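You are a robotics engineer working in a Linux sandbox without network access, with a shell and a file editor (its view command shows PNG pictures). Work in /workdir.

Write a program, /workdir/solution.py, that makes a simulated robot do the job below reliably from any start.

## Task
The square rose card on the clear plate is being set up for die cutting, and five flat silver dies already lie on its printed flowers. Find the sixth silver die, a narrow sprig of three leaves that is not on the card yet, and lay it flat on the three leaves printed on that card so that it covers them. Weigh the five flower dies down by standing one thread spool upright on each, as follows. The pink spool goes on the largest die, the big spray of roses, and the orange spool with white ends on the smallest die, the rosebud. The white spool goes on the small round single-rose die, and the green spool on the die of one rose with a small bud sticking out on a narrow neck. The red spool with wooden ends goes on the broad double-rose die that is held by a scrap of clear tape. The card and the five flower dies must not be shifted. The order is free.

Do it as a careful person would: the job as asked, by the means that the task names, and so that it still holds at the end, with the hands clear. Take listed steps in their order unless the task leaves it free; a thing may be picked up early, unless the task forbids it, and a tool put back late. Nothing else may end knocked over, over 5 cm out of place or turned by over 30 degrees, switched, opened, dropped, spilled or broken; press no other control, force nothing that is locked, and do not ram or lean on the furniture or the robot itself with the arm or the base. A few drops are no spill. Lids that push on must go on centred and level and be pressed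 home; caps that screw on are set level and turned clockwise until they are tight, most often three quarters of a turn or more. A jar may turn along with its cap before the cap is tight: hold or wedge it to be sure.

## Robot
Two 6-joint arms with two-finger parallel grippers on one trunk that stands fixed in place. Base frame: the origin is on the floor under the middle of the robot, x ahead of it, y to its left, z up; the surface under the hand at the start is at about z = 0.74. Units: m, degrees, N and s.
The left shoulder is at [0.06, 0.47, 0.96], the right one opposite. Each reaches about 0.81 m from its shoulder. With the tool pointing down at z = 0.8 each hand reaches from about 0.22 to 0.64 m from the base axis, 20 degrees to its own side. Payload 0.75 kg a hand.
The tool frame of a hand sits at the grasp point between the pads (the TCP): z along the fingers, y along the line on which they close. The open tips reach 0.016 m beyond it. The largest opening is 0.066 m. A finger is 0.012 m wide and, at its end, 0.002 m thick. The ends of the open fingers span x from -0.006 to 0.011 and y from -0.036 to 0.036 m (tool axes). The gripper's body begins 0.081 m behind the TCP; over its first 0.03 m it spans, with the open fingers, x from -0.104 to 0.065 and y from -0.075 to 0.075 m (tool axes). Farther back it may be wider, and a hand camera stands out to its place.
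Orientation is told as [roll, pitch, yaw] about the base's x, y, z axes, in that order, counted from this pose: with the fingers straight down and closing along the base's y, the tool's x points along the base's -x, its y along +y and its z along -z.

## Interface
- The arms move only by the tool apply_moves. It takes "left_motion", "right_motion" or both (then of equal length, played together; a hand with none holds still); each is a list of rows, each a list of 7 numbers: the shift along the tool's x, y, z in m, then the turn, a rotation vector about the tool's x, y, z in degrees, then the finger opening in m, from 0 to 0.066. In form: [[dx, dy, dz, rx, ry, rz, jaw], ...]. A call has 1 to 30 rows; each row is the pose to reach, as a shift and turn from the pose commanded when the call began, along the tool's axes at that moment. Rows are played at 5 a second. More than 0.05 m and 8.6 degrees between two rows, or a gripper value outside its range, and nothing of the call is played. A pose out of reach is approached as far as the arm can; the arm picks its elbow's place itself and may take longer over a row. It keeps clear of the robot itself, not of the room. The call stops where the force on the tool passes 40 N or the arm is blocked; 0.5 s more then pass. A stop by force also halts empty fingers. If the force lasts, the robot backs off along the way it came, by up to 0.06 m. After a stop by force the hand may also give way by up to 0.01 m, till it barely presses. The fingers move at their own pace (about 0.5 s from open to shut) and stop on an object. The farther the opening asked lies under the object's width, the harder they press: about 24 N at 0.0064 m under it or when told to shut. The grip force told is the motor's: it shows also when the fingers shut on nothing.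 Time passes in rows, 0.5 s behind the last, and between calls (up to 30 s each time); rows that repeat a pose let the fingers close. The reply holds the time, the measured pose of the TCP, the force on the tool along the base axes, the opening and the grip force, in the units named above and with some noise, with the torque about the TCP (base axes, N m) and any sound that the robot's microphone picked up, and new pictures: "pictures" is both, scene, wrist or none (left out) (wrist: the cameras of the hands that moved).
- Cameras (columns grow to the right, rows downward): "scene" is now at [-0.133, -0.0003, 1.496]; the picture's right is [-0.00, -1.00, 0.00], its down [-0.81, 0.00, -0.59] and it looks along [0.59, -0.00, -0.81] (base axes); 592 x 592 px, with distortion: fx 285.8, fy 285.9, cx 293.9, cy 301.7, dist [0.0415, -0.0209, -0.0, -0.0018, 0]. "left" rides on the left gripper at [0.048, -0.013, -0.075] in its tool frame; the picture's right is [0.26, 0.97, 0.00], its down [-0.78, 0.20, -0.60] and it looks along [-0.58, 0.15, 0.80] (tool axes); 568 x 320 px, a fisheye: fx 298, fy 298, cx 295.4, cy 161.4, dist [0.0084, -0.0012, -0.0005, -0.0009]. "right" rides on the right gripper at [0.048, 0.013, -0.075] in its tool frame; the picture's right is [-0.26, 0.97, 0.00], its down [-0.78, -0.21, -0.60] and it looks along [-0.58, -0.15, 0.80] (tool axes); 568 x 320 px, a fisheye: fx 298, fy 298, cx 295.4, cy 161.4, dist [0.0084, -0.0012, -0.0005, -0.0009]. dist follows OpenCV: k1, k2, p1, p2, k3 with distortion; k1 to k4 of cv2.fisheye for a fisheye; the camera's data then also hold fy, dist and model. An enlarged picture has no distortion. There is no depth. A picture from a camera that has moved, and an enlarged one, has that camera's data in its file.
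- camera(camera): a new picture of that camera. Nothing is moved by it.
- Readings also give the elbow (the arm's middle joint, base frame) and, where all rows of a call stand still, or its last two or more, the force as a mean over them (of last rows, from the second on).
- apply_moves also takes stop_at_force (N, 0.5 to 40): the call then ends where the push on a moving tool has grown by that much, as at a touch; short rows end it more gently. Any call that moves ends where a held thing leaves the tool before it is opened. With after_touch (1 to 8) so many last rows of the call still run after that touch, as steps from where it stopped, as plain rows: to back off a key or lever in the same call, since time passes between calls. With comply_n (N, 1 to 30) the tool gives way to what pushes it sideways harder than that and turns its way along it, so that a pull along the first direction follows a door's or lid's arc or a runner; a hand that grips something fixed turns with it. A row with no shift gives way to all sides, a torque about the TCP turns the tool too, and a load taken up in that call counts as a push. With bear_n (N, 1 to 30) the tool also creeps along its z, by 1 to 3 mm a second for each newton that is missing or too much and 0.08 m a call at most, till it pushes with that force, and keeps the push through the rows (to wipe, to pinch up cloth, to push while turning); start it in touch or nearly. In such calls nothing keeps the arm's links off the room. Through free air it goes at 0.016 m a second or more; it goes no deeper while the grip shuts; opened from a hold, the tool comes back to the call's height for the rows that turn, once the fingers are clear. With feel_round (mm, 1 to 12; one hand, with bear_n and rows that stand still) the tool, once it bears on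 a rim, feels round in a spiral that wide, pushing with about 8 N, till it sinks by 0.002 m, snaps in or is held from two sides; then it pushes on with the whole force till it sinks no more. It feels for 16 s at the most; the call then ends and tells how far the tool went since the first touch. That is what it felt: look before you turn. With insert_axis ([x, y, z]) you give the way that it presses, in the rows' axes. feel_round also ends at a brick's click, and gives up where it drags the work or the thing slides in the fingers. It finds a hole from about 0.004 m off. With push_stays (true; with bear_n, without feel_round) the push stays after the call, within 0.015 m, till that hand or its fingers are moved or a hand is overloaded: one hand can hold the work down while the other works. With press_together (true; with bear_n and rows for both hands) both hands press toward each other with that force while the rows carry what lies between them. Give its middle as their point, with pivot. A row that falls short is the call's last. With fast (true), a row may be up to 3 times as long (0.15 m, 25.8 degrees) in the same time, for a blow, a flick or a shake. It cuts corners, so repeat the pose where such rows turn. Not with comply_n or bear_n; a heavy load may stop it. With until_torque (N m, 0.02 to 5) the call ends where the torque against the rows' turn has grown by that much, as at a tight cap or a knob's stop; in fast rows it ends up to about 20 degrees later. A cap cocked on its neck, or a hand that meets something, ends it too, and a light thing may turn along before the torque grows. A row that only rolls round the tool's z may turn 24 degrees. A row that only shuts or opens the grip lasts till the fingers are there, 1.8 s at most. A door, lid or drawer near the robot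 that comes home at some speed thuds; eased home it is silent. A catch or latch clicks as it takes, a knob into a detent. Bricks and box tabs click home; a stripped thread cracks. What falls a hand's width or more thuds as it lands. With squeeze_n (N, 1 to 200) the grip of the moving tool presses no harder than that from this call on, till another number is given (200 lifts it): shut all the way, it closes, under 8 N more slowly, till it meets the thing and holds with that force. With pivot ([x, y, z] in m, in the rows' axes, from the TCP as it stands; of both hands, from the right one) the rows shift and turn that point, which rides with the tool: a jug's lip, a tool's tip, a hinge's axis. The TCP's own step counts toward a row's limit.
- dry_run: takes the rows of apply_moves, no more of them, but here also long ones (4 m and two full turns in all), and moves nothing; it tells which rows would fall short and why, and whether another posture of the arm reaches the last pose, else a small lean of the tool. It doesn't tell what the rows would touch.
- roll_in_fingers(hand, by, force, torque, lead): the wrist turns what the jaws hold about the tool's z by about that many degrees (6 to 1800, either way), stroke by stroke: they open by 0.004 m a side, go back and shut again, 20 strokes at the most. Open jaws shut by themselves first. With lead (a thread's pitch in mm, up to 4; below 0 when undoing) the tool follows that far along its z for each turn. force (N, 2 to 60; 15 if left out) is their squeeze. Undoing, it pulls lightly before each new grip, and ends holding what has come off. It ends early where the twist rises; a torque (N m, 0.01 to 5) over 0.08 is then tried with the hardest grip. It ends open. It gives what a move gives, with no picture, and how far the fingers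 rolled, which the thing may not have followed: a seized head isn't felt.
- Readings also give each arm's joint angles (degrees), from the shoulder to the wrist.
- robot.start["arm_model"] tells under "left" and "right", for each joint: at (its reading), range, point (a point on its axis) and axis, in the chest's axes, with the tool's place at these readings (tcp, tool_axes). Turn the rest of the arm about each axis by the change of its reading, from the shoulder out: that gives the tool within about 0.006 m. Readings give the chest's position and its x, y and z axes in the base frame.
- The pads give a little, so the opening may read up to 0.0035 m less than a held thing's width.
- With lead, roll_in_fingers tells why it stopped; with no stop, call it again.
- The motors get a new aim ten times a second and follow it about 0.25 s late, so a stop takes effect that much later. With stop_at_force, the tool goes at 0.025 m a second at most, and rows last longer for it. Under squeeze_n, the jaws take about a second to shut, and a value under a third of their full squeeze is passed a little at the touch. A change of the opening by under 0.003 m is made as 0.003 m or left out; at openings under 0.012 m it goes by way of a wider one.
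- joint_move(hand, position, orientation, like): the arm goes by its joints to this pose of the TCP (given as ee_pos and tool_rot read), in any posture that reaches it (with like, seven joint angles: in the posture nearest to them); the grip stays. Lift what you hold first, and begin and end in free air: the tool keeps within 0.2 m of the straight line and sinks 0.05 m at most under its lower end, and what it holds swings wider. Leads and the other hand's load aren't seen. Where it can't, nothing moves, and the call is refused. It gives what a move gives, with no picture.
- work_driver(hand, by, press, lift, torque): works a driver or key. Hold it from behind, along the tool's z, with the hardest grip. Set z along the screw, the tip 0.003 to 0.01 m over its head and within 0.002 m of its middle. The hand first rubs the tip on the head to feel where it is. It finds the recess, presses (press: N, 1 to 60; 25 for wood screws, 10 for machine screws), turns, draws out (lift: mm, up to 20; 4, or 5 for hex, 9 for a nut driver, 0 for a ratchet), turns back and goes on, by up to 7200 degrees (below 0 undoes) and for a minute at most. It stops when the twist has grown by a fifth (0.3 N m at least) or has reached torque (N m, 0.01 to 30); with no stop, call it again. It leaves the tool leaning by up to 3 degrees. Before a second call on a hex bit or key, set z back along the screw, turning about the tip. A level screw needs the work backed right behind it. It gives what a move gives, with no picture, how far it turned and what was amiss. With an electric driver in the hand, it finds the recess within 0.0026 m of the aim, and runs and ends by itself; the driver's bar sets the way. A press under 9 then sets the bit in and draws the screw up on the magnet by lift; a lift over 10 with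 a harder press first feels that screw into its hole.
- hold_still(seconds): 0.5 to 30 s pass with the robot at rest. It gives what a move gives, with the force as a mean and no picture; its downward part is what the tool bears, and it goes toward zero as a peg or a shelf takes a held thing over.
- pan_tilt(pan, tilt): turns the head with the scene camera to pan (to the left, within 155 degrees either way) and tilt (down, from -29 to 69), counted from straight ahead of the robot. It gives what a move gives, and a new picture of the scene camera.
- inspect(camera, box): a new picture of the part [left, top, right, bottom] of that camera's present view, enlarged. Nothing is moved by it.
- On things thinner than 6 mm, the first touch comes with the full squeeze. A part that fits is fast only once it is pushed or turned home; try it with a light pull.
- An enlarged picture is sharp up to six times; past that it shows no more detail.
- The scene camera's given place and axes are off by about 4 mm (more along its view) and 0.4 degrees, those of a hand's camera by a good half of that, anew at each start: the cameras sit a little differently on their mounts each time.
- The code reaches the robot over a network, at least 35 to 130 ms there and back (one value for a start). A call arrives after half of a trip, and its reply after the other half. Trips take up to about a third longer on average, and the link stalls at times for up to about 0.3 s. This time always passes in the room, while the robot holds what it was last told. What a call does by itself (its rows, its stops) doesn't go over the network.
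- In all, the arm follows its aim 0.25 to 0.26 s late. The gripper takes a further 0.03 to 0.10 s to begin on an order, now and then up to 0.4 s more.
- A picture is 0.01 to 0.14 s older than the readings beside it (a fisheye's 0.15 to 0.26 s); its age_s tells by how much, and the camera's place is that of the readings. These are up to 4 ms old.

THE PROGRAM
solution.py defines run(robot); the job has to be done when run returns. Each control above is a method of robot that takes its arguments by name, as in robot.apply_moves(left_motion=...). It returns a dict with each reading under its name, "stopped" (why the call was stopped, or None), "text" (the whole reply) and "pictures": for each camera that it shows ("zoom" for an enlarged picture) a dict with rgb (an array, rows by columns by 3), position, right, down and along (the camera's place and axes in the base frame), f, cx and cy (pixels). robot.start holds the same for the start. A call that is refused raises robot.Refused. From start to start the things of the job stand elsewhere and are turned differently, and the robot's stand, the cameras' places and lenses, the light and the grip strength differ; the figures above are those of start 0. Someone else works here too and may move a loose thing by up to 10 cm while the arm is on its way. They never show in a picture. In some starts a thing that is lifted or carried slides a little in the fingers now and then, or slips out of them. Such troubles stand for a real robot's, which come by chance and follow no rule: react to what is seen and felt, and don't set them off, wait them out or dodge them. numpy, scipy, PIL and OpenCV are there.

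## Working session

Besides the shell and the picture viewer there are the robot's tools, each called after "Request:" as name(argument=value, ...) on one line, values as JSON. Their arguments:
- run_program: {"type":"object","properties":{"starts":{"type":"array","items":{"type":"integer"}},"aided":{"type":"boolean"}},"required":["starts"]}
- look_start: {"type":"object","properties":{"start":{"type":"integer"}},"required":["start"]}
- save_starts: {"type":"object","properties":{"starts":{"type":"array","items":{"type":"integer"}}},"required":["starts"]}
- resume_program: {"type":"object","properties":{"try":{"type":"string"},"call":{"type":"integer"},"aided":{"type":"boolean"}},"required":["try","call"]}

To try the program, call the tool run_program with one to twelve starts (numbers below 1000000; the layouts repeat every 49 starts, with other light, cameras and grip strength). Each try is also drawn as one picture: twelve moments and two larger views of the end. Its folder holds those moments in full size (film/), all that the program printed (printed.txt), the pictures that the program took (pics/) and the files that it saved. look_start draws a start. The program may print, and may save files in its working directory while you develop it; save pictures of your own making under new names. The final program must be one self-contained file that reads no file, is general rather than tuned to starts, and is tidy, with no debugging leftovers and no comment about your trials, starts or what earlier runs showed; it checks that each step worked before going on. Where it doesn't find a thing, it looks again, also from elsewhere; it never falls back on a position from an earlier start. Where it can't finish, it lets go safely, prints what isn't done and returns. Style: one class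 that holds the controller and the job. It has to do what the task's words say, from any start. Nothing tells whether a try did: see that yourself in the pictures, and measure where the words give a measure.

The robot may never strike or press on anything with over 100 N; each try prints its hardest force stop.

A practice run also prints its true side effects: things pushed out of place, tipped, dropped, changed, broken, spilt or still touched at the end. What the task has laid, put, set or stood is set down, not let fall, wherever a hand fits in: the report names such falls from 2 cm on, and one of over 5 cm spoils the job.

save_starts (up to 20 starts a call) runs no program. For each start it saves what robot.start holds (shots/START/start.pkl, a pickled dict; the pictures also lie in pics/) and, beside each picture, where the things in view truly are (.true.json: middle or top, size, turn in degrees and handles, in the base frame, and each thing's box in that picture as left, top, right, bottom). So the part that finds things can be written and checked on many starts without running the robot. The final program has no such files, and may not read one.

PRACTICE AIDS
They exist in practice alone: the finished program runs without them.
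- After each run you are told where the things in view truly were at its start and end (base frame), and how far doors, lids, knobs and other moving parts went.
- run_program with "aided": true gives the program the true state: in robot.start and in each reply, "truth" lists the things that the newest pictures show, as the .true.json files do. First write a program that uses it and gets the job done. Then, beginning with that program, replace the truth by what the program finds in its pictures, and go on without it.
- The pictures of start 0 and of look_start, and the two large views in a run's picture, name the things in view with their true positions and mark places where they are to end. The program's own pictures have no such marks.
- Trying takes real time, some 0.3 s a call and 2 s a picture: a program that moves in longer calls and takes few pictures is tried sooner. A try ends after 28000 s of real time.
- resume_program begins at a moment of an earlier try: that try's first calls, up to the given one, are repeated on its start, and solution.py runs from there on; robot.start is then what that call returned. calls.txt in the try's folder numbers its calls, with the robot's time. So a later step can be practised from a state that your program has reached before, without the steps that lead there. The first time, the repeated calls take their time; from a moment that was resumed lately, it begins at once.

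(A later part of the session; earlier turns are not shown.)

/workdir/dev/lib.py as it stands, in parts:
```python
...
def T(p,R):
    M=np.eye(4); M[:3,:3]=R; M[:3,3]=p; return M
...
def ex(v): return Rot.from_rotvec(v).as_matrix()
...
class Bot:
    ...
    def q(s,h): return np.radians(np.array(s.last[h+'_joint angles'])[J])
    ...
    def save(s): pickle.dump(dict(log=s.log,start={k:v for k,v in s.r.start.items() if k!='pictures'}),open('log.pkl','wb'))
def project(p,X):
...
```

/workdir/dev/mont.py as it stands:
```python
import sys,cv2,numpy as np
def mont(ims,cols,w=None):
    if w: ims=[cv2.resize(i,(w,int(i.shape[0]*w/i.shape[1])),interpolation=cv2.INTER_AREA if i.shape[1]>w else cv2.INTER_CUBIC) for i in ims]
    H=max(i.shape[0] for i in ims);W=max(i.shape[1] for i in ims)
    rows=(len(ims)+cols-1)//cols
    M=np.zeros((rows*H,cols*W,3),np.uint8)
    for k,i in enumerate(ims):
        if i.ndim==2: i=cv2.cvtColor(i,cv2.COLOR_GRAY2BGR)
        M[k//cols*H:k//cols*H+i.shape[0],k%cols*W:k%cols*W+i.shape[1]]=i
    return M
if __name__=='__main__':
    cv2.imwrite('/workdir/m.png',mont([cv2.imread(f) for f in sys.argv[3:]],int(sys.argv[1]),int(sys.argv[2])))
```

Request:
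run_program(starts=[0,1,2,3,8,15], aided=true)

```text
start 0: the program crashed; ended at 29 s after 30 calls; force stops 0; side effects: none; picture: runs/007_start0/film.png
truly, at the start (base frame, m): leaf trio die middle [0.521, -0.251, 0.837], turned -90.0 degrees; leaves printed on the pink topper top [0.525, -0.056, 0.746], turned -92.0 degrees; thread spool middle [0.334, 0.247, 0.762], turned 1.0 degrees; rose spray die middle [0.47, 0.021, 0.746], turned -92.0 degrees; thread spool middle [0.329, -0.163, 0.762], turned -43.0 degrees; rose and bud die middle [0.444, -0.038, 0.746], turned -92.0 degrees; thread spool middle [0.329, 0.17, 0.762], turned 46.0 degrees; double rose die middle [0.528, 0.043, 0.746], turned -92.0 degrees; thread spool middle [0.403, 0.25, 0.762], turned 99.0 degrees; single rose die middle [0.54, -0.014, 0.746], turned -92.0 degrees; thread spool middle [0.296, -0.067, 0.762], turned 156.0 degrees; rosebud die middle [0.492, -0.048, 0.746], turned -92.0 degrees; bead jar lid middle [0.52, -0.25, 0.829], turned -90.0 degrees; lamp head middle [0.627, 0.163, 1.196], turned to -0.0 degrees (shut 0.0, open 60.0); bead jar middle [0.52, -0.25, 0.786], turned -90.0 degrees; brown non-stick liner middle [0.474, 0.034, 0.74], turned -90.0 degrees
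truly, at the end (base frame, m): leaf trio die middle [0.521, -0.251, 0.837], turned -90.0 degrees; leaves printed on the pink topper top [0.525, -0.056, 0.746], turned -92.0 degrees; thread spool middle [0.334, 0.247, 0.762], turned 1.0 degrees; rose spray die middle [0.47, 0.021, 0.746], turned -92.0 degrees; thread spool middle [0.329, -0.163, 0.762], turned -43.0 degrees; rose and bud die middle [0.444, -0.038, 0.746], turned -92.0 degrees; thread spool middle [0.329, 0.17, 0.762], turned 46.0 degrees; double rose die middle [0.528, 0.043, 0.746], turned -92.0 degrees; thread spool middle [0.403, 0.25, 0.762], turned 99.0 degrees; single rose die middle [0.54, -0.014, 0.746], turned -92.0 degrees; thread spool middle [0.296, -0.067, 0.762], turned 156.0 degrees; rosebud die middle [0.492, -0.048, 0.746], turned -92.0 degrees; bead jar lid middle [0.52, -0.25, 0.829], turned -90.0 degrees; bead jar middle [0.52, -0.25, 0.786], turned -90.0 degrees; pink rose topper card middle [0.489, 0.001, 0.746], turned -92.0 degrees; scored cutting plate middle [0.468, 0.001, 0.744], turned -91.0 degrees
truly, parts that move: lamp head turns from 0 (shut) to 60 (open) degrees: -0 at the start, -0 to -0 on the way, -0 at the end
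Traceback (most recent call last):
  File "solution.py", line 111, in run
    q=b.snap(h,tag='jarview'); b.snap(h,boxat(q,jar,110),tag='jarzoom')
                               ~~~~~~^^^^^^^^^^^^^^^^^^^^^^^^^^^^^^^^^^
  File "solution.py", line 62, in snap
    r=s.r.camera(camera=cam) if box is None else s.r.inspect(camera=cam,box=[int(b) for b in box])
                                                 ~~~~~~~~~~~^^^^^^^^^^^^^^^^^^^^^^^^^^^^^^^^^^^^^^
Refused: -13 is not a number from 0 to 320

start 1: the program crashed; ended at 28 s after 30 calls; force stops 0; side effects: none; picture: runs/007_start1/film.png
truly, at the start (base frame, m): leaf trio die middle [0.521, -0.301, 0.837], turned -90.0 degrees; leaves printed on the pink topper top [0.525, -0.106, 0.746], turned -92.0 degrees; thread spool middle [0.371, 0.183, 0.762], turned 43.0 degrees; rose spray die middle [0.47, -0.029, 0.746], turned -92.0 degrees; thread spool middle [0.313, -0.165, 0.762], turned -74.0 degrees; rose and bud die middle [0.444, -0.088, 0.746], turned -92.0 degrees; thread spool middle [0.29, 0.135, 0.762], turned -170.0 degrees; double rose die middle [0.528, -0.007, 0.746], turned -92.0 degrees; thread spool middle [0.43, 0.183, 0.762], turned -41.0 degrees; single rose die middle [0.54, -0.064, 0.746], turned -92.0 degrees; thread spool middle [0.299, -0.075, 0.762], turned -161.0 degrees; rosebud die middle [0.492, -0.098, 0.746], turned -92.0 degrees; bead jar lid middle [0.52, -0.3, 0.829], turned -90.0 degrees; bead jar middle [0.52, -0.3, 0.786], turned -90.0 degrees; brown non-stick liner middle [0.474, -0.016, 0.74], turned -90.0 degrees; scored cutting plate middle [0.468, -0.049, 0.744], turned -91.0 degrees
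truly, at the end (base frame, m): leaf trio die middle [0.521, -0.301, 0.837], turned -90.0 degrees; leaves printed on the pink topper top [0.525, -0.106, 0.746], turned -92.0 degrees; thread spool middle [0.371, 0.183, 0.762], turned 43.0 degrees; rose spray die middle [0.47, -0.029, 0.746], turned -92.0 degrees; thread spool middle [0.313, -0.165, 0.762], turned -74.0 degrees; rose and bud die middle [0.444, -0.088, 0.746], turned -92.0 degrees; thread spool middle [0.29, 0.135, 0.762], turned -170.0 degrees; double rose die middle [0.528, -0.007, 0.746], turned -92.0 degrees; thread spool middle [0.43, 0.183, 0.762], turned -41.0 degrees; single rose die middle [0.54, -0.064, 0.746], turned -92.0 degrees; thread spool middle [0.299, -0.075, 0.762], turned -161.0 degrees; rosebud die middle [0.492, -0.098, 0.746], turned -92.0 degrees; bead jar lid middle [0.52, -0.3, 0.829], turned -90.0 degrees; bead jar middle [0.52, -0.3, 0.786], turned -90.0 degrees; pink rose topper card middle [0.489, -0.049, 0.746], turned -92.0 degrees; scored cutting plate middle [0.468, -0.049, 0.744], turned -91.0 degrees
Traceback (most recent call last):
  File "solution.py", line 111, in run
    q=b.snap(h,tag='jarview'); b.snap(h,boxat(q,jar,110),tag='jarzoom')
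                               ~~~~~~^^^^^^^^^^^^^^^^^^^^^^^^^^^^^^^^^^
  File "solution.py", line 62, in snap
    r=s.r.camera(camera=cam) if box is None else s.r.inspect(camera=cam,box=[int(b) for b in box])
                                                 ~~~~~~~~~~~^^^^^^^^^^^^^^^^^^^^^^^^^^^^^^^^^^^^^^
Refused: -12 is not a number from 0 to 320

start 2: the program crashed; ended at 31 s after 30 calls; force stops 0; side effects: none; picture: runs/007_start2/film.png
truly, at the start (base frame, m): leaf trio die middle [0.471, -0.251, 0.837], turned -90.0 degrees; leaves printed on the pink topper top [0.475, -0.056, 0.746], turned -92.0 degrees; thread spool middle [0.263, 0.217, 0.762], turned 33.0 degrees; rose spray die middle [0.42, 0.021, 0.746], turned -92.0 degrees; thread spool middle [0.255, -0.078, 0.762], turned -100.0 degrees; rose and bud die middle [0.394, -0.038, 0.746], turned -92.0 degrees; thread spool middle [0.243, 0.069, 0.762], turned -100.0 degrees; double rose die middle [0.478, 0.043, 0.746], turned -92.0 degrees; thread spool middle [0.289, 0.153, 0.762], turned 168.0 degrees; single rose die middle [0.49, -0.014, 0.746], turned -92.0 degrees; thread spool middle [0.269, -0.019, 0.762], turned 33.0 degrees; rosebud die middle [0.442, -0.048, 0.746], turned -92.0 degrees; bead jar lid middle [0.47, -0.25, 0.829], turned -90.0 degrees; lamp head middle [0.577, 0.163, 1.196], turned to -0.0 degrees (shut 0.0, open 60.0); bead jar middle [0.47, -0.25, 0.786], turned -90.0 degrees; scored cutting plate middle [0.418, 0.001, 0.744], turned -91.0 degrees
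truly, at the end (base frame, m): leaf trio die middle [0.471, -0.251, 0.837], turned -90.0 degrees; leaves printed on the pink topper top [0.475, -0.056, 0.746], turned -92.0 degrees; thread spool middle [0.263, 0.217, 0.762], turned 33.0 degrees; rose spray die middle [0.42, 0.021, 0.746], turned -92.0 degrees; thread spool middle [0.255, -0.078, 0.762], turned -100.0 degrees; rose and bud die middle [0.394, -0.038, 0.746], turned -92.0 degrees; thread spool middle [0.243, 0.069, 0.762], turned -100.0 degrees; double rose die middle [0.478, 0.043, 0.746], turned -92.0 degrees; thread spool middle [0.289, 0.153, 0.762], turned 168.0 degrees; single rose die middle [0.49, -0.014, 0.746], turned -92.0 degrees; thread spool middle [0.269, -0.019, 0.762], turned 33.0 degrees; rosebud die middle [0.442, -0.048, 0.746], turned -92.0 degrees; bead jar lid middle [0.47, -0.25, 0.829], turned -90.0 degrees; bead jar middle [0.47, -0.25, 0.786], turned -90.0 degrees; pink rose topper card middle [0.439, 0.001, 0.746], turned -92.0 degrees; scored cutting plate middle [0.418, 0.001, 0.744], turned -91.0 degrees
truly, parts that move: lamp head turns from 0 (shut) to 60 (open) degrees: -0 at the start, -0 to -0 on the way, -0 at the end
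Traceback (most recent call last):
  File "solution.py", line 111, in run
    q=b.snap(h,tag='jarview'); b.snap(h,boxat(q,jar,110),tag='jarzoom')
                               ~~~~~~^^^^^^^^^^^^^^^^^^^^^^^^^^^^^^^^^^
  File "solution.py", line 62, in snap
    r=s.r.camera(camera=cam) if box is None else s.r.inspect(camera=cam,box=[int(b) for b in box])
                                                 ~~~~~~~~~~~^^^^^^^^^^^^^^^^^^^^^^^^^^^^^^^^^^^^^^
Refused: -14 is not a number from 0 to 320

start 3: the program crashed; ended at 31 s after 30 calls; force stops 0; side effects: none; picture: runs/007_start3/film.png
truly, at the start (base frame, m): leaf trio die middle [0.521, -0.201, 0.837], turned -90.0 degrees; leaves printed on the pink topper top [0.525, -0.006, 0.746], turned -92.0 degrees; thread spool middle [0.334, 0.269, 0.762], turned -31.0 degrees; rose spray die middle [0.47, 0.071, 0.746], turned -92.0 degrees; thread spool middle [0.316, -0.114, 0.762], turned -130.0 degrees; rose and bud die middle [0.444, 0.012, 0.746], turned -92.0 degrees; thread spool middle [0.334, 0.149, 0.762], turned 7.0 degrees; double rose die middle [0.528, 0.093, 0.746], turned -92.0 degrees; thread spool middle [0.452, 0.262, 0.762], turned 8.0 degrees; single rose die middle [0.54, 0.036, 0.746], turned -92.0 degrees; thread spool middle [0.308, 0.052, 0.762], turned 130.0 degrees; rosebud die middle [0.492, 0.002, 0.746], turned -92.0 degrees; bead jar lid middle [0.52, -0.2, 0.829], turned -90.0 degrees; bead jar middle [0.52, -0.2, 0.786], turned -90.0 degrees; brown non-stick liner middle [0.474, 0.084, 0.74], turned -90.0 degrees; lamp head middle [0.627, 0.213, 1.196], turned to -0.0 degrees (shut 0.0, open 60.0)
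truly, at the end (base frame, m): leaf trio die middle [0.521, -0.201, 0.837], turned -90.0 degrees; leaves printed on the pink topper top [0.525, -0.006, 0.746], turned -92.0 degrees; thread spool middle [0.334, 0.269, 0.762], turned -31.0 degrees; rose spray die middle [0.47, 0.071, 0.746], turned -92.0 degrees; thread spool middle [0.316, -0.114, 0.762], turned -130.0 degrees; rose and bud die middle [0.442, 0.008, 0.746], turned -88.0 degrees; thread spool middle [0.334, 0.149, 0.762], turned 7.0 degrees; double rose die middle [0.528, 0.093, 0.746], turned -92.0 degrees; thread spool middle [0.452, 0.262, 0.762], turned 8.0 degrees; single rose die middle [0.54, 0.036, 0.746], turned -92.0 degrees; thread spool middle [0.308, 0.052, 0.762], turned 130.0 degrees; rosebud die middle [0.488, 0.0, 0.746], turned -94.0 degrees; bead jar lid middle [0.52, -0.2, 0.829], turned -90.0 degrees; bead jar middle [0.52, -0.2, 0.786], turned -90.0 degrees; pink rose topper card middle [0.489, 0.051, 0.746], turned -92.0 degrees; scored cutting plate middle [0.468, 0.051, 0.744], turned -91.0 degrees
truly, parts that move: lamp head turns from 0 (shut) to 60 (open) degrees: -0 at the start, -0 to -0 on the way, -0 at the end
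Traceback (most recent call last):
  File "solution.py", line 111, in run
    q=b.snap(h,tag='jarview'); b.snap(h,boxat(q,jar,110),tag='jarzoom')
                               ~~~~~~^^^^^^^^^^^^^^^^^^^^^^^^^^^^^^^^^^
  File "solution.py", line 62, in snap
    r=s.r.camera(camera=cam) if box is None else s.r.inspect(camera=cam,box=[int(b) for b in box])
                                                 ~~~~~~~~~~~^^^^^^^^^^^^^^^^^^^^^^^^^^^^^^^^^^^^^^
Refused: -13 is not a number from 0 to 320

start 8: the program crashed; ended at 29 s after 30 calls; force stops 0; side effects: none; picture: runs/007_start8/film.png
truly, at the start (base frame, m): leaf trio die middle [0.571, -0.201, 0.837], turned -90.0 degrees; leaves printed on the pink topper top [0.575, -0.006, 0.746], turned -92.0 degrees; thread spool middle [0.364, 0.29, 0.762], turned 24.0 degrees; rose spray die middle [0.52, 0.071, 0.746], turned -92.0 degrees; thread spool middle [0.364, -0.053, 0.762], turned -93.0 degrees; rose and bud die middle [0.494, 0.012, 0.746], turned -92.0 degrees; thread spool middle [0.358, 0.125, 0.762], turned -124.0 degrees; double rose die middle [0.578, 0.093, 0.746], turned -92.0 degrees; thread spool middle [0.425, 0.296, 0.762], turned -142.0 degrees; single rose die middle [0.59, 0.036, 0.746], turned -92.0 degrees; thread spool middle [0.352, 0.052, 0.762], turned -78.0 degrees; rosebud die middle [0.542, 0.002, 0.746], turned -92.0 degrees; brown non-stick liner middle [0.524, 0.084, 0.74], turned -90.0 degrees; scored cutting plate middle [0.518, 0.051, 0.744], turned -91.0 degrees; lamp head middle [0.677, 0.213, 1.196], turned to -0.0 degrees (shut 0.0, open 60.0); pink rose topper card middle [0.539, 0.051, 0.746], turned -92.0 degrees
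truly, at the end (base frame, m): leaf trio die middle [0.571, -0.201, 0.837], turned -90.0 degrees; leaves printed on the pink topper top [0.576, -0.005, 0.746], turned -92.0 degrees; thread spool middle [0.364, 0.29, 0.762], turned 24.0 degrees; rose spray die middle [0.52, 0.072, 0.746], turned -92.0 degrees; thread spool middle [0.364, -0.053, 0.762], turned -93.0 degrees; rose and bud die middle [0.494, 0.012, 0.746], turned -92.0 degrees; thread spool middle [0.358, 0.125, 0.762], turned -124.0 degrees; double rose die middle [0.579, 0.093, 0.746], turned -92.0 degrees; thread spool middle [0.425, 0.296, 0.762], turned -142.0 degrees; single rose die middle [0.591, 0.036, 0.746], turned -92.0 degrees; thread spool middle [0.352, 0.052, 0.762], turned -78.0 degrees; rosebud die middle [0.542, 0.003, 0.746], turned -92.0 degrees; bead jar lid middle [0.57, -0.2, 0.829], turned -90.0 degrees; bead jar middle [0.57, -0.2, 0.786], turned -90.0 degrees; pink rose topper card middle [0.539, 0.052, 0.746], turned -92.0 degrees; scored cutting plate middle [0.518, 0.051, 0.744], turned -91.0 degrees
truly, parts that move: lamp head turns from 0 (shut) to 60 (open) degrees: -0 at the start, -0 to -0 on the way, -0 at the end
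Traceback (most recent call last):
  File "solution.py", line 111, in run
    q=b.snap(h,tag='jarview'); b.snap(h,boxat(q,jar,110),tag='jarzoom')
                               ~~~~~~^^^^^^^^^^^^^^^^^^^^^^^^^^^^^^^^^^
  File "solution.py", line 62, in snap
    r=s.r.camera(camera=cam) if box is None else s.r.inspect(camera=cam,box=[int(b) for b in box])
                                                 ~~~~~~~~~~~^^^^^^^^^^^^^^^^^^^^^^^^^^^^^^^^^^^^^^
Refused: -16 is not a number from 0 to 320

start 15: the program crashed; ended at 28 s after 30 calls; force stops 0; side effects: none; picture: runs/007_start15/film.png
truly, at the start (base frame, m): leaf trio die middle [0.571, -0.301, 0.837], turned -90.0 degrees; leaves printed on the pink topper top [0.575, -0.106, 0.746], turned -92.0 degrees; thread spool middle [0.397, 0.192, 0.762], turned 112.0 degrees; rose spray die middle [0.52, -0.029, 0.746], turned -92.0 degrees; thread spool middle [0.367, -0.222, 0.762], turned 9.0 degrees; rose and bud die middle [0.494, -0.088, 0.746], turned -92.0 degrees; thread spool middle [0.367, 0.071, 0.762], turned -94.0 degrees; double rose die middle [0.578, -0.007, 0.746], turned -92.0 degrees; thread spool middle [0.482, 0.156, 0.762], turned 138.0 degrees; single rose die middle [0.59, -0.064, 0.746], turned -92.0 degrees; thread spool middle [0.353, -0.064, 0.762], turned -140.0 degrees; rosebud die middle [0.542, -0.098, 0.746], turned -92.0 degrees; brown non-stick liner middle [0.524, -0.016, 0.74], turned -90.0 degrees; scored cutting plate middle [0.518, -0.049, 0.744], turned -91.0 degrees; pink rose topper card middle [0.539, -0.049, 0.746], turned -92.0 degrees; pink silicone mat middle [0.558, -0.038, 0.741], turned -90.0 degrees
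truly, at the end (base frame, m): leaf trio die middle [0.571, -0.301, 0.837], turned -90.0 degrees; leaves printed on the pink topper top [0.575, -0.106, 0.746], turned -92.0 degrees; thread spool middle [0.397, 0.192, 0.762], turned 112.0 degrees; rose spray die middle [0.52, -0.029, 0.746], turned -92.0 degrees; thread spool middle [0.367, -0.222, 0.762], turned 9.0 degrees; rose and bud die middle [0.494, -0.088, 0.746], turned -92.0 degrees; thread spool middle [0.367, 0.071, 0.762], turned -94.0 degrees; double rose die middle [0.578, -0.007, 0.746], turned -92.0 degrees; thread spool middle [0.482, 0.156, 0.762], turned 138.0 degrees; single rose die middle [0.59, -0.064, 0.746], turned -92.0 degrees; thread spool middle [0.353, -0.064, 0.762], turned -140.0 degrees; rosebud die middle [0.542, -0.098, 0.746], turned -93.0 degrees; bead jar lid middle [0.57, -0.3, 0.829], turned -90.0 degrees; bead jar middle [0.57, -0.3, 0.786], turned -90.0 degrees; pink rose topper card middle [0.539, -0.049, 0.746], turned -92.0 degrees; scored cutting plate middle [0.518, -0.049, 0.744], turned -91.0 degrees
Traceback (most recent call last):
  File "solution.py", line 111, in run
    q=b.snap(h,tag='jarview'); b.snap(h,boxat(q,jar,110),tag='jarzoom')
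                               ~~~~~~^^^^^^^^^^^^^^^^^^^^^^^^^^^^^^^^^^
  File "solution.py", line 62, in snap
    r=s.r.camera(camera=cam) if box is None else s.r.inspect(camera=cam,box=[int(b) for b in box])
                                                 ~~~~~~~~~~~^^^^^^^^^^^^^^^^^^^^^^^^^^^^^^^^^^^^^^
Refused: -8 is not a number from 0 to 320
```

```bash
cd /workdir; cat > dev/cardmap.py <<'E'
import sys; sys.path.insert(0,'dev')
from lib import *
from mont import mont
def rect(p,c,yaw,half,res,z):
    n=int(round(2*half/res)); g=(np.arange(n)+0.5)*res-half
    # image: right = -y(card), up = +x(card)
    U,V=np.meshgrid(g,g); a=np.radians(yaw)
    X=-V; Y=-U
    P=np.c_[c[0]+(np.cos(a)*X-np.sin(a)*Y).ravel(),c[1]+(np.sin(a)*X+np.cos(a)*Y).ravel(),np.full(n*n,z)]
    uv=project(p,P).reshape(n,n,2).astype(np.float32)
    return cv2.remap(p['rgb'],uv[...,0],uv[...,1],cv2.INTER_CUBIC)
if __name__=='__main__':
    ims=[]
    for s in [0,1,2,3,8,15]:
        d=pickle.load(open(f'runs/007_start{s}/log.pkl','rb'))
        pr=np.array([t for t in d['start']['truth'] if t['name'].startswith('leaves')][0]['top']); card=pr+[-0.036,0.057,0]
        p=[l for l in d['log'] if l['tag']=='card'][0]['pic']
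        ims.append(rect(p,card,-2,0.1,0.0005,0.7465)[...,::-1])
    cv2.imwrite('m.png',mont(ims,3))
E
python3 dev/cardmap.py
```

```text
(no output)
```

View /workdir/m.png

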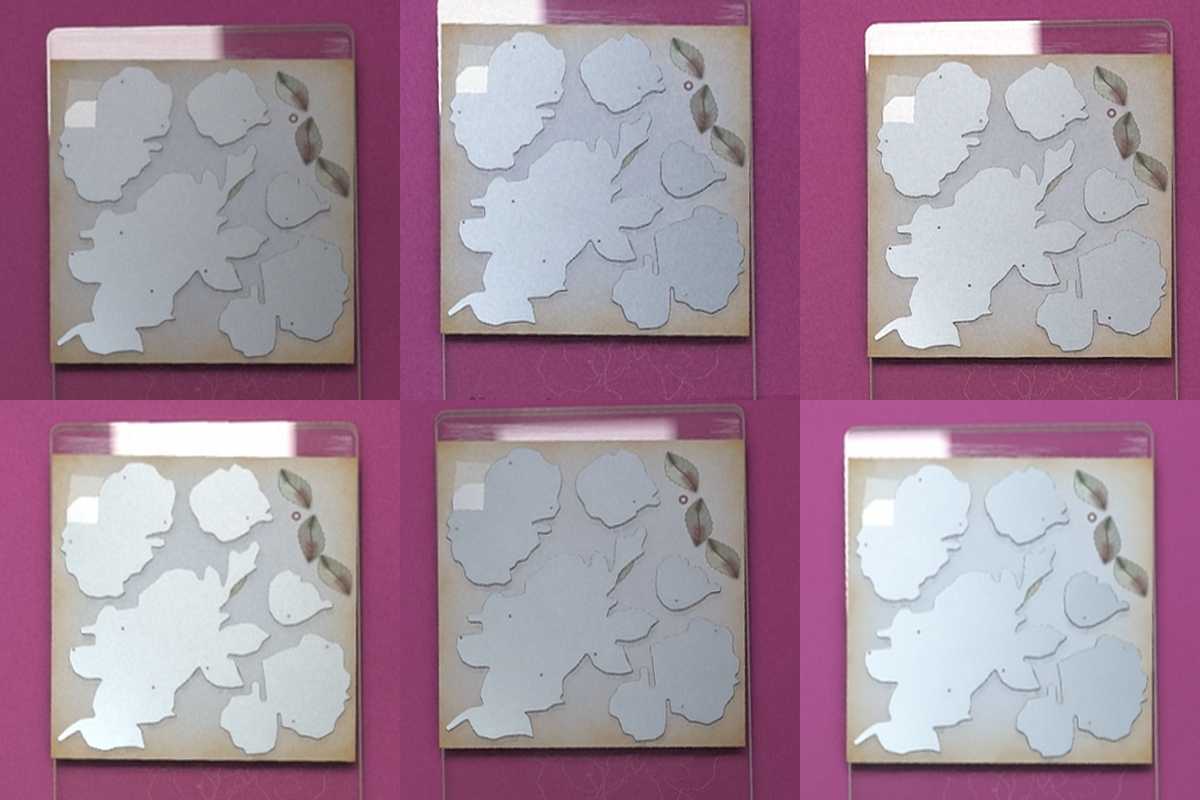

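```bash
cd /workdir; cat > dev/cardmap2.py <<'E'
import sys; sys.path.insert(0,'dev')
from lib import *
from mont import mont
from cardmap import rect
from scipy.ndimage import map_coordinates, gaussian_filter
res=0.0002
def quad(im):
    f=im.astype(np.float32)+5
    m=gaussian_filter((f[...,1]*2)/(f[...,0]+f[...,2]),1.5)   # green share: low on pink
    mask=(m>0.85).astype(np.uint8)
    n,lab,st,ce=cv2.connectedComponentsWithStats(cv2.morphologyEx(mask,cv2.MORPH_OPEN,np.ones((25,25),np.uint8)))
    k=lab[lab.shape[0]//2,lab.shape[1]//2]; x,y,w,h,_=st[k]
    L=[]
    G=gaussian_filter(f[...,1],1.2); Y=gaussian_filter((f[...,0]+f[...,1])/2-f[...,2],1.2)
    # yellow border: use yellowness edge
    y1=y+h; y0=y1-760; x1=x+w; x0=x1-760
    for side in range(4):
        pts=[]
        for t in np.linspace(0.05,0.95,80):
            if side==0: c=np.array([x0+t*760,y0]); nrm=np.array([0,1.])
            if side==1: c=np.array([x1,y0+t*760]); nrm=np.array([-1,0.])
            if side==2: c=np.array([x0+t*760,y1]); nrm=np.array([0,-1.])
            if side==3: c=np.array([x0,y0+t*760]); nrm=np.array([1,0.])
            s=np.arange(-25,25,0.25); P=c+s[:,None]*nrm
            g=np.gradient(map_coordinates(Y,P.T[::-1],order=1)); pts.append(P[g.argmax()])
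        vx,vy,px,py=cv2.fitLine(np.float32(pts),cv2.DIST_HUBER,0.5,0.01,0.01).ravel()
        L.append(np.cross([px,py,1],[px+vx,py+vy,1]))
    Q=[np.cross(L[i-1],L[i]) for i in range(4)]
    return np.float32([q[:2]/q[2] for q in Q])
outs=[]
for s in [0,1,2,3,8,15]:
    d=pickle.load(open(f'runs/007_start{s}/log.pkl','rb'))
    pr=np.array([t for t in d['start']['truth'] if t['name'].startswith('leaves')][0]['top']); card=pr+[-0.036,0.057,0]
    p=[l for l in d['log'] if l['tag']=='card'][0]['pic']
    im=rect(p,card,-2,0.1,res,0.7460)
    Q=quad(im); print(s,[round(float(np.linalg.norm(Q[i]-Q[i-1])*res*1000),2) for i in range(4)],(Q.mean(0)-499.5)*res*1000)
    h=0.0762/res; D=np.float32([[-h,-h],[h,-h],[h,h],[-h,h]])+449.5
    outs.append(cv2.warpPerspective(im,cv2.getPerspectiveTransform(Q,D),(900,900),flags=cv2.INTER_CUBIC))
np.save('dev/cards.npy',np.array(outs))
A=np.mean(outs,0); cv2.imwrite('m.png',np.clip((A[...,::-1]-150)*2.2+128,0,255).astype(np.uint8))
E
python3 dev/cardmap2.py
```

```text
0 [152.06, 152.52, 152.27, 152.3] [0.9870422 5.278052 ]
1 [155.49, 155.34, 155.21, 154.64] [ -2.4144835 -10.650023 ]
2 [152.02, 152.64, 151.62, 152.04] [9.90874  2.394214]
3 [152.82, 153.06, 152.25, 152.47] [1.915393  3.5347655]
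8 [153.72, 153.8, 153.87, 153.15] [-4.338403  -3.4937072]
15 [153.16, 153.29, 153.1, 152.99] [-0.05153808  4.8156004 ]
```

View /workdir/m.png

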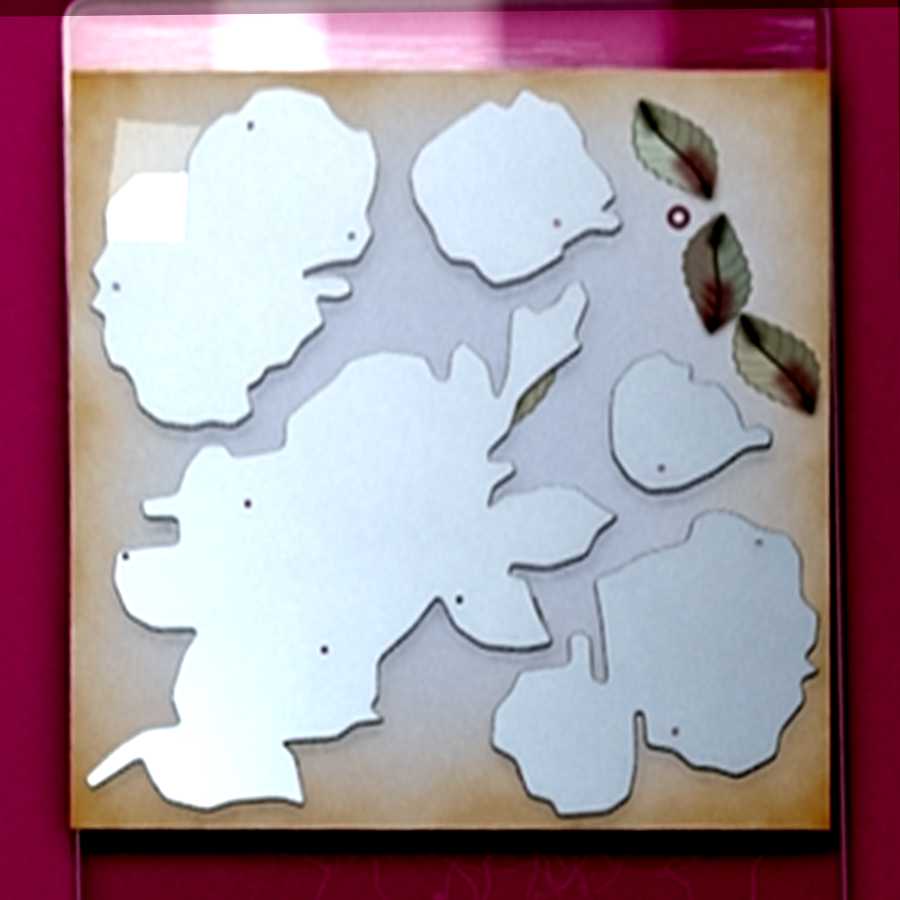

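```bash
cd /workdir; cat > dev/cardmap3.py <<'E'
import numpy as np,cv2,pickle
from scipy.ndimage import gaussian_filter, map_coordinates, gaussian_filter1d
outs=np.load('dev/cards.npy').astype(np.float32); A=outs.mean(0)
L=np.log(A+5)
g=gaussian_filter(L[...,1]-0.62*L[...,0]-0.38*L[...,2],1.5); lum=gaussian_filter(L.mean(2),1.0)
polys={
'double':[(280,88),(320,97),(335,118),(370,133),(378,165),(368,212),(373,232),(356,258),(304,272),(345,277),(351,288),(343,295),(318,297),(322,322),(287,362),(268,367),(247,388),(250,412),(238,423),(165,425),(138,405),(128,372),(108,360),(102,318),(93,305),(100,290),(92,272),(105,245),(108,205),(118,185),(140,173),(188,172),(192,145),(212,120),(243,108),(255,95)],
'single':[(526,91),(562,107),(583,140),(585,160),(612,190),(606,208),(621,219),(612,230),(597,228),(565,243),(562,256),(530,276),(495,283),(478,264),(445,255),(412,190),(416,160),(435,135),(490,102),(510,107)],
'spray':[(385,352),(428,358),(438,378),(447,380),(452,350),(464,343),(487,366),(494,394),(502,394),(510,350),(512,310),(525,303),(545,308),(563,297),(570,283),(582,285),(586,305),(577,330),(579,347),(545,370),(520,395),(512,425),(489,455),(492,461),(510,462),(513,471),(495,485),(490,503),(510,492),(560,486),(585,491),(614,514),(598,532),(588,552),(555,565),(512,568),(514,578),(527,584),(538,615),(549,640),(530,647),(490,645),(460,628),(438,597),(380,660),(374,700),(380,718),(360,720),(340,735),(285,742),(296,758),(302,801),(250,798),(205,807),(165,797),(140,757),(93,785),(88,778),(130,738),(150,728),(180,724),(174,690),(180,660),(195,630),(145,625),(122,608),(114,575),(122,552),(178,546),(178,516),(146,515),(142,500),(177,495),(190,462),(205,447),(222,446),(232,457),(284,447),(288,415),(350,360)],
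'bud':[(660,353),(672,363),(690,366),(694,380),(715,380),(733,395),(745,427),(765,428),(770,440),(745,447),(700,480),(665,489),(640,487),(613,460),(610,420),(616,385),(638,360)],
'rosebud':[(715,510),(740,515),(760,528),(785,531),(800,555),(803,595),(816,618),(815,645),(806,658),(817,668),(803,682),(803,700),(780,732),(775,755),(738,773),(700,768),(670,748),(648,745),(644,714),(635,714),(634,790),(612,812),(558,815),(550,800),(528,792),(515,758),(494,745),(497,705),(520,672),(568,666),(571,638),(582,634),(590,645),(593,678),(606,680),(597,582),(635,562),(688,542),(694,522)],
'leaf1':[(641,99),(665,111),(692,121),(712,143),(718,170),(712,200),(690,193),(660,181),(637,157),(632,128)],
'leaf2':[(723,212),(738,240),(749,268),(749,290),(735,315),(711,334),(695,306),(683,275),(686,252),(701,230)],
'leaf3':[(743,313),(770,323),(797,337),(815,360),(820,385),(814,415),(790,408),(760,393),(738,368),(733,340)]}
im=np.clip((A[...,::-1]-150)*2.2+128,0,255).astype(np.uint8); im=cv2.resize(im,None,fx=1.25,fy=1.25,interpolation=cv2.INTER_CUBIC)
out={}
for n,P in polys.items():
    P=np.array(P,float)
    cv2.polylines(im,[np.int32(((P+0.5)*1.25-0.5)*16)],True,(0,0,255),1,cv2.LINE_AA,4)
    if not n.startswith('leaf'): P[:,1]+=3.0
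    out[n]=np.c_[(449.5-P[:,1]),(449.5-P[:,0])]*0.0002
    M=cv2.moments(np.float32(out[n]*1000)); print(n,len(P),M['m10']/M['m00'],M['m01']/M['m00'],M['m00'], out[n].min(0)*1000,out[n].max(0)*1000)
pickle.dump(out,open('dev/polys.pkl','wb'))
cv2.imwrite('m.png',im[70:1060,70:1060])
E
python3 dev/cardmap3.py
```

```text
double 36 38.39126444484851 43.47627434316199 2553.540089426041 [ 4.3 14.3] [71.7 71.5]
single 20 51.73531604669236 -12.219736732992361 1028.2000219106678 [ 32.7 -34.3] [71.1  7.5]
spray 80 -22.255298028832918 21.064024600536598 5073.160021419973 [-72.1 -32.9] [32.7 72.3]
bud 17 4.318807322487367 -44.997056818275794 551.9199956569073 [ -8.5 -64.1] [ 18.7 -32.1]
rosebud 39 -44.44777238446632 -44.203224874326494 2337.819938068389 [-73.7 -73.5] [-12.7  -8.9]
leaf1 10 59.787246616456805 -45.11152754507195 215.5999706268267 [ 49.9 -53.7] [ 70.1 -36.5]
leaf2 10 35.2409117174592 -53.44051856628327 207.1000308990515 [ 23.1 -59.9] [ 47.5 -46.7]
leaf3 10 17.072064430024454 -65.48711336268173 221.41997583389275 [  6.9 -74.1] [ 27.3 -56.7]
```

View /workdir/m.png

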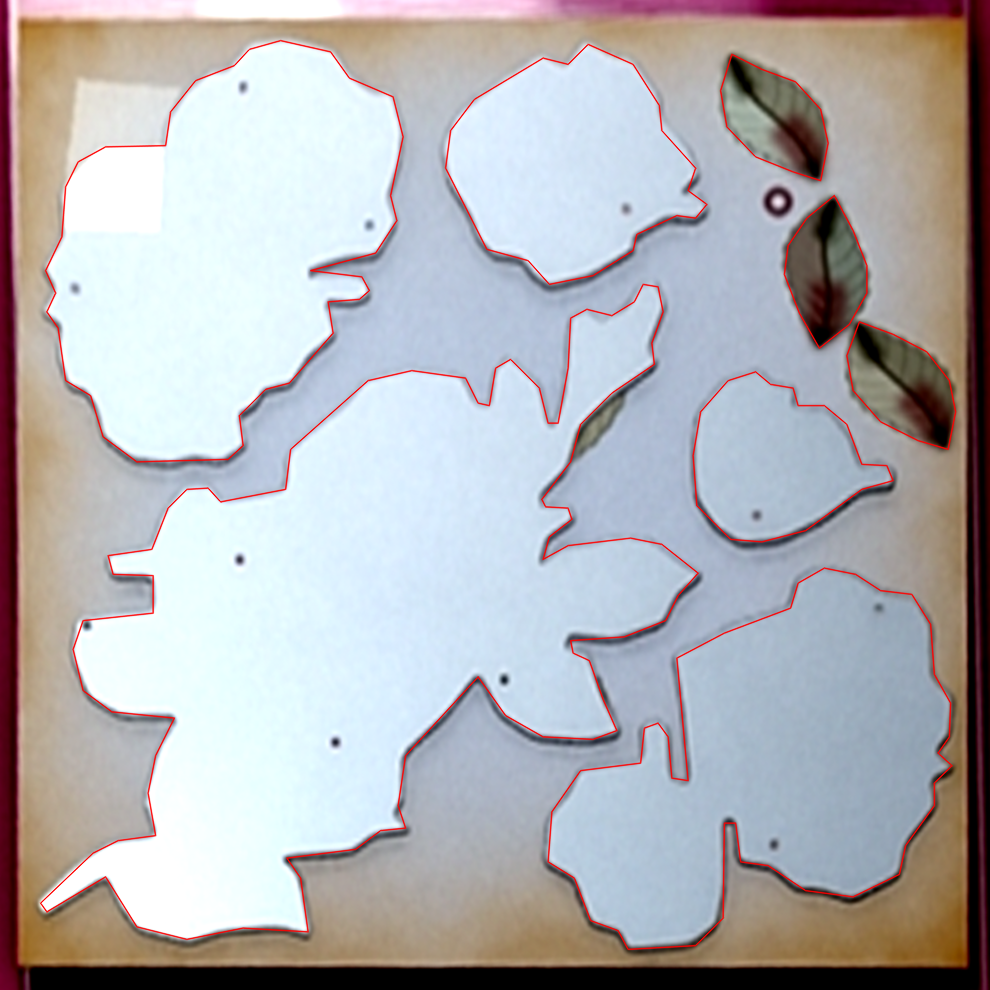

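```bash
cd /workdir; cat > dev/ov.py <<'E'
import sys; sys.path.insert(0,'dev')
from lib import *
from mont import mont
polys=pickle.load(open('dev/polys.pkl','rb'))
h=0.0762
polys['card']=np.array([[h,h],[h,-h],[-h,-h],[-h,h]])
def dense(P,step):
    out=[];tan=[]
    for a,b in zip(P,np.roll(P,-1,0)):
        L=np.linalg.norm(b-a); n=max(1,int(round(L/step)))
        out+= [a+(b-a)*(k+.5)/n for k in range(n)]; tan+=[(b-a)/L]*n
    return np.array(out),np.array(tan)
def cardT(d):
    pr=np.array([t for t in d['start']['truth'] if t['name'].startswith('leaves')][0]['top']); card=pr+[-0.036,0.057,0]
    card[2]=0.7457
    return T(card,ex([0,0,np.radians(-2)]))
def draw(p,C,im=None,col=(0,255,0),k=1):
    if im is None: im=cv2.resize(p['rgb'][...,::-1].copy(),None,fx=k,fy=k,interpolation=cv2.INTER_CUBIC)
    for n,P in polys.items():
        X,_=dense(P,0.003); X=np.c_[X,np.zeros(len(X))]@C[:3,:3].T+C[:3,3]
        for u in project(p,X): cv2.circle(im,tuple(np.int32(((u+.5)*k-.5)*16)),8,col,-1,cv2.LINE_AA,4)
    return im
if __name__=='__main__':
    ims=[]
    for s in [3,8]:
        d=pickle.load(open(f'runs/007_start{s}/log.pkl','rb'))
        L=[l for l in d['log'] if l['tag']=='cardview']
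        for l in [L[0],L[2],L[4],L[6]]: ims.append(draw(l['pic'],cardT(d)))
    cv2.imwrite('m.png',mont(ims,2))
E
python3 dev/ov.py
```

```text
(no output)
```

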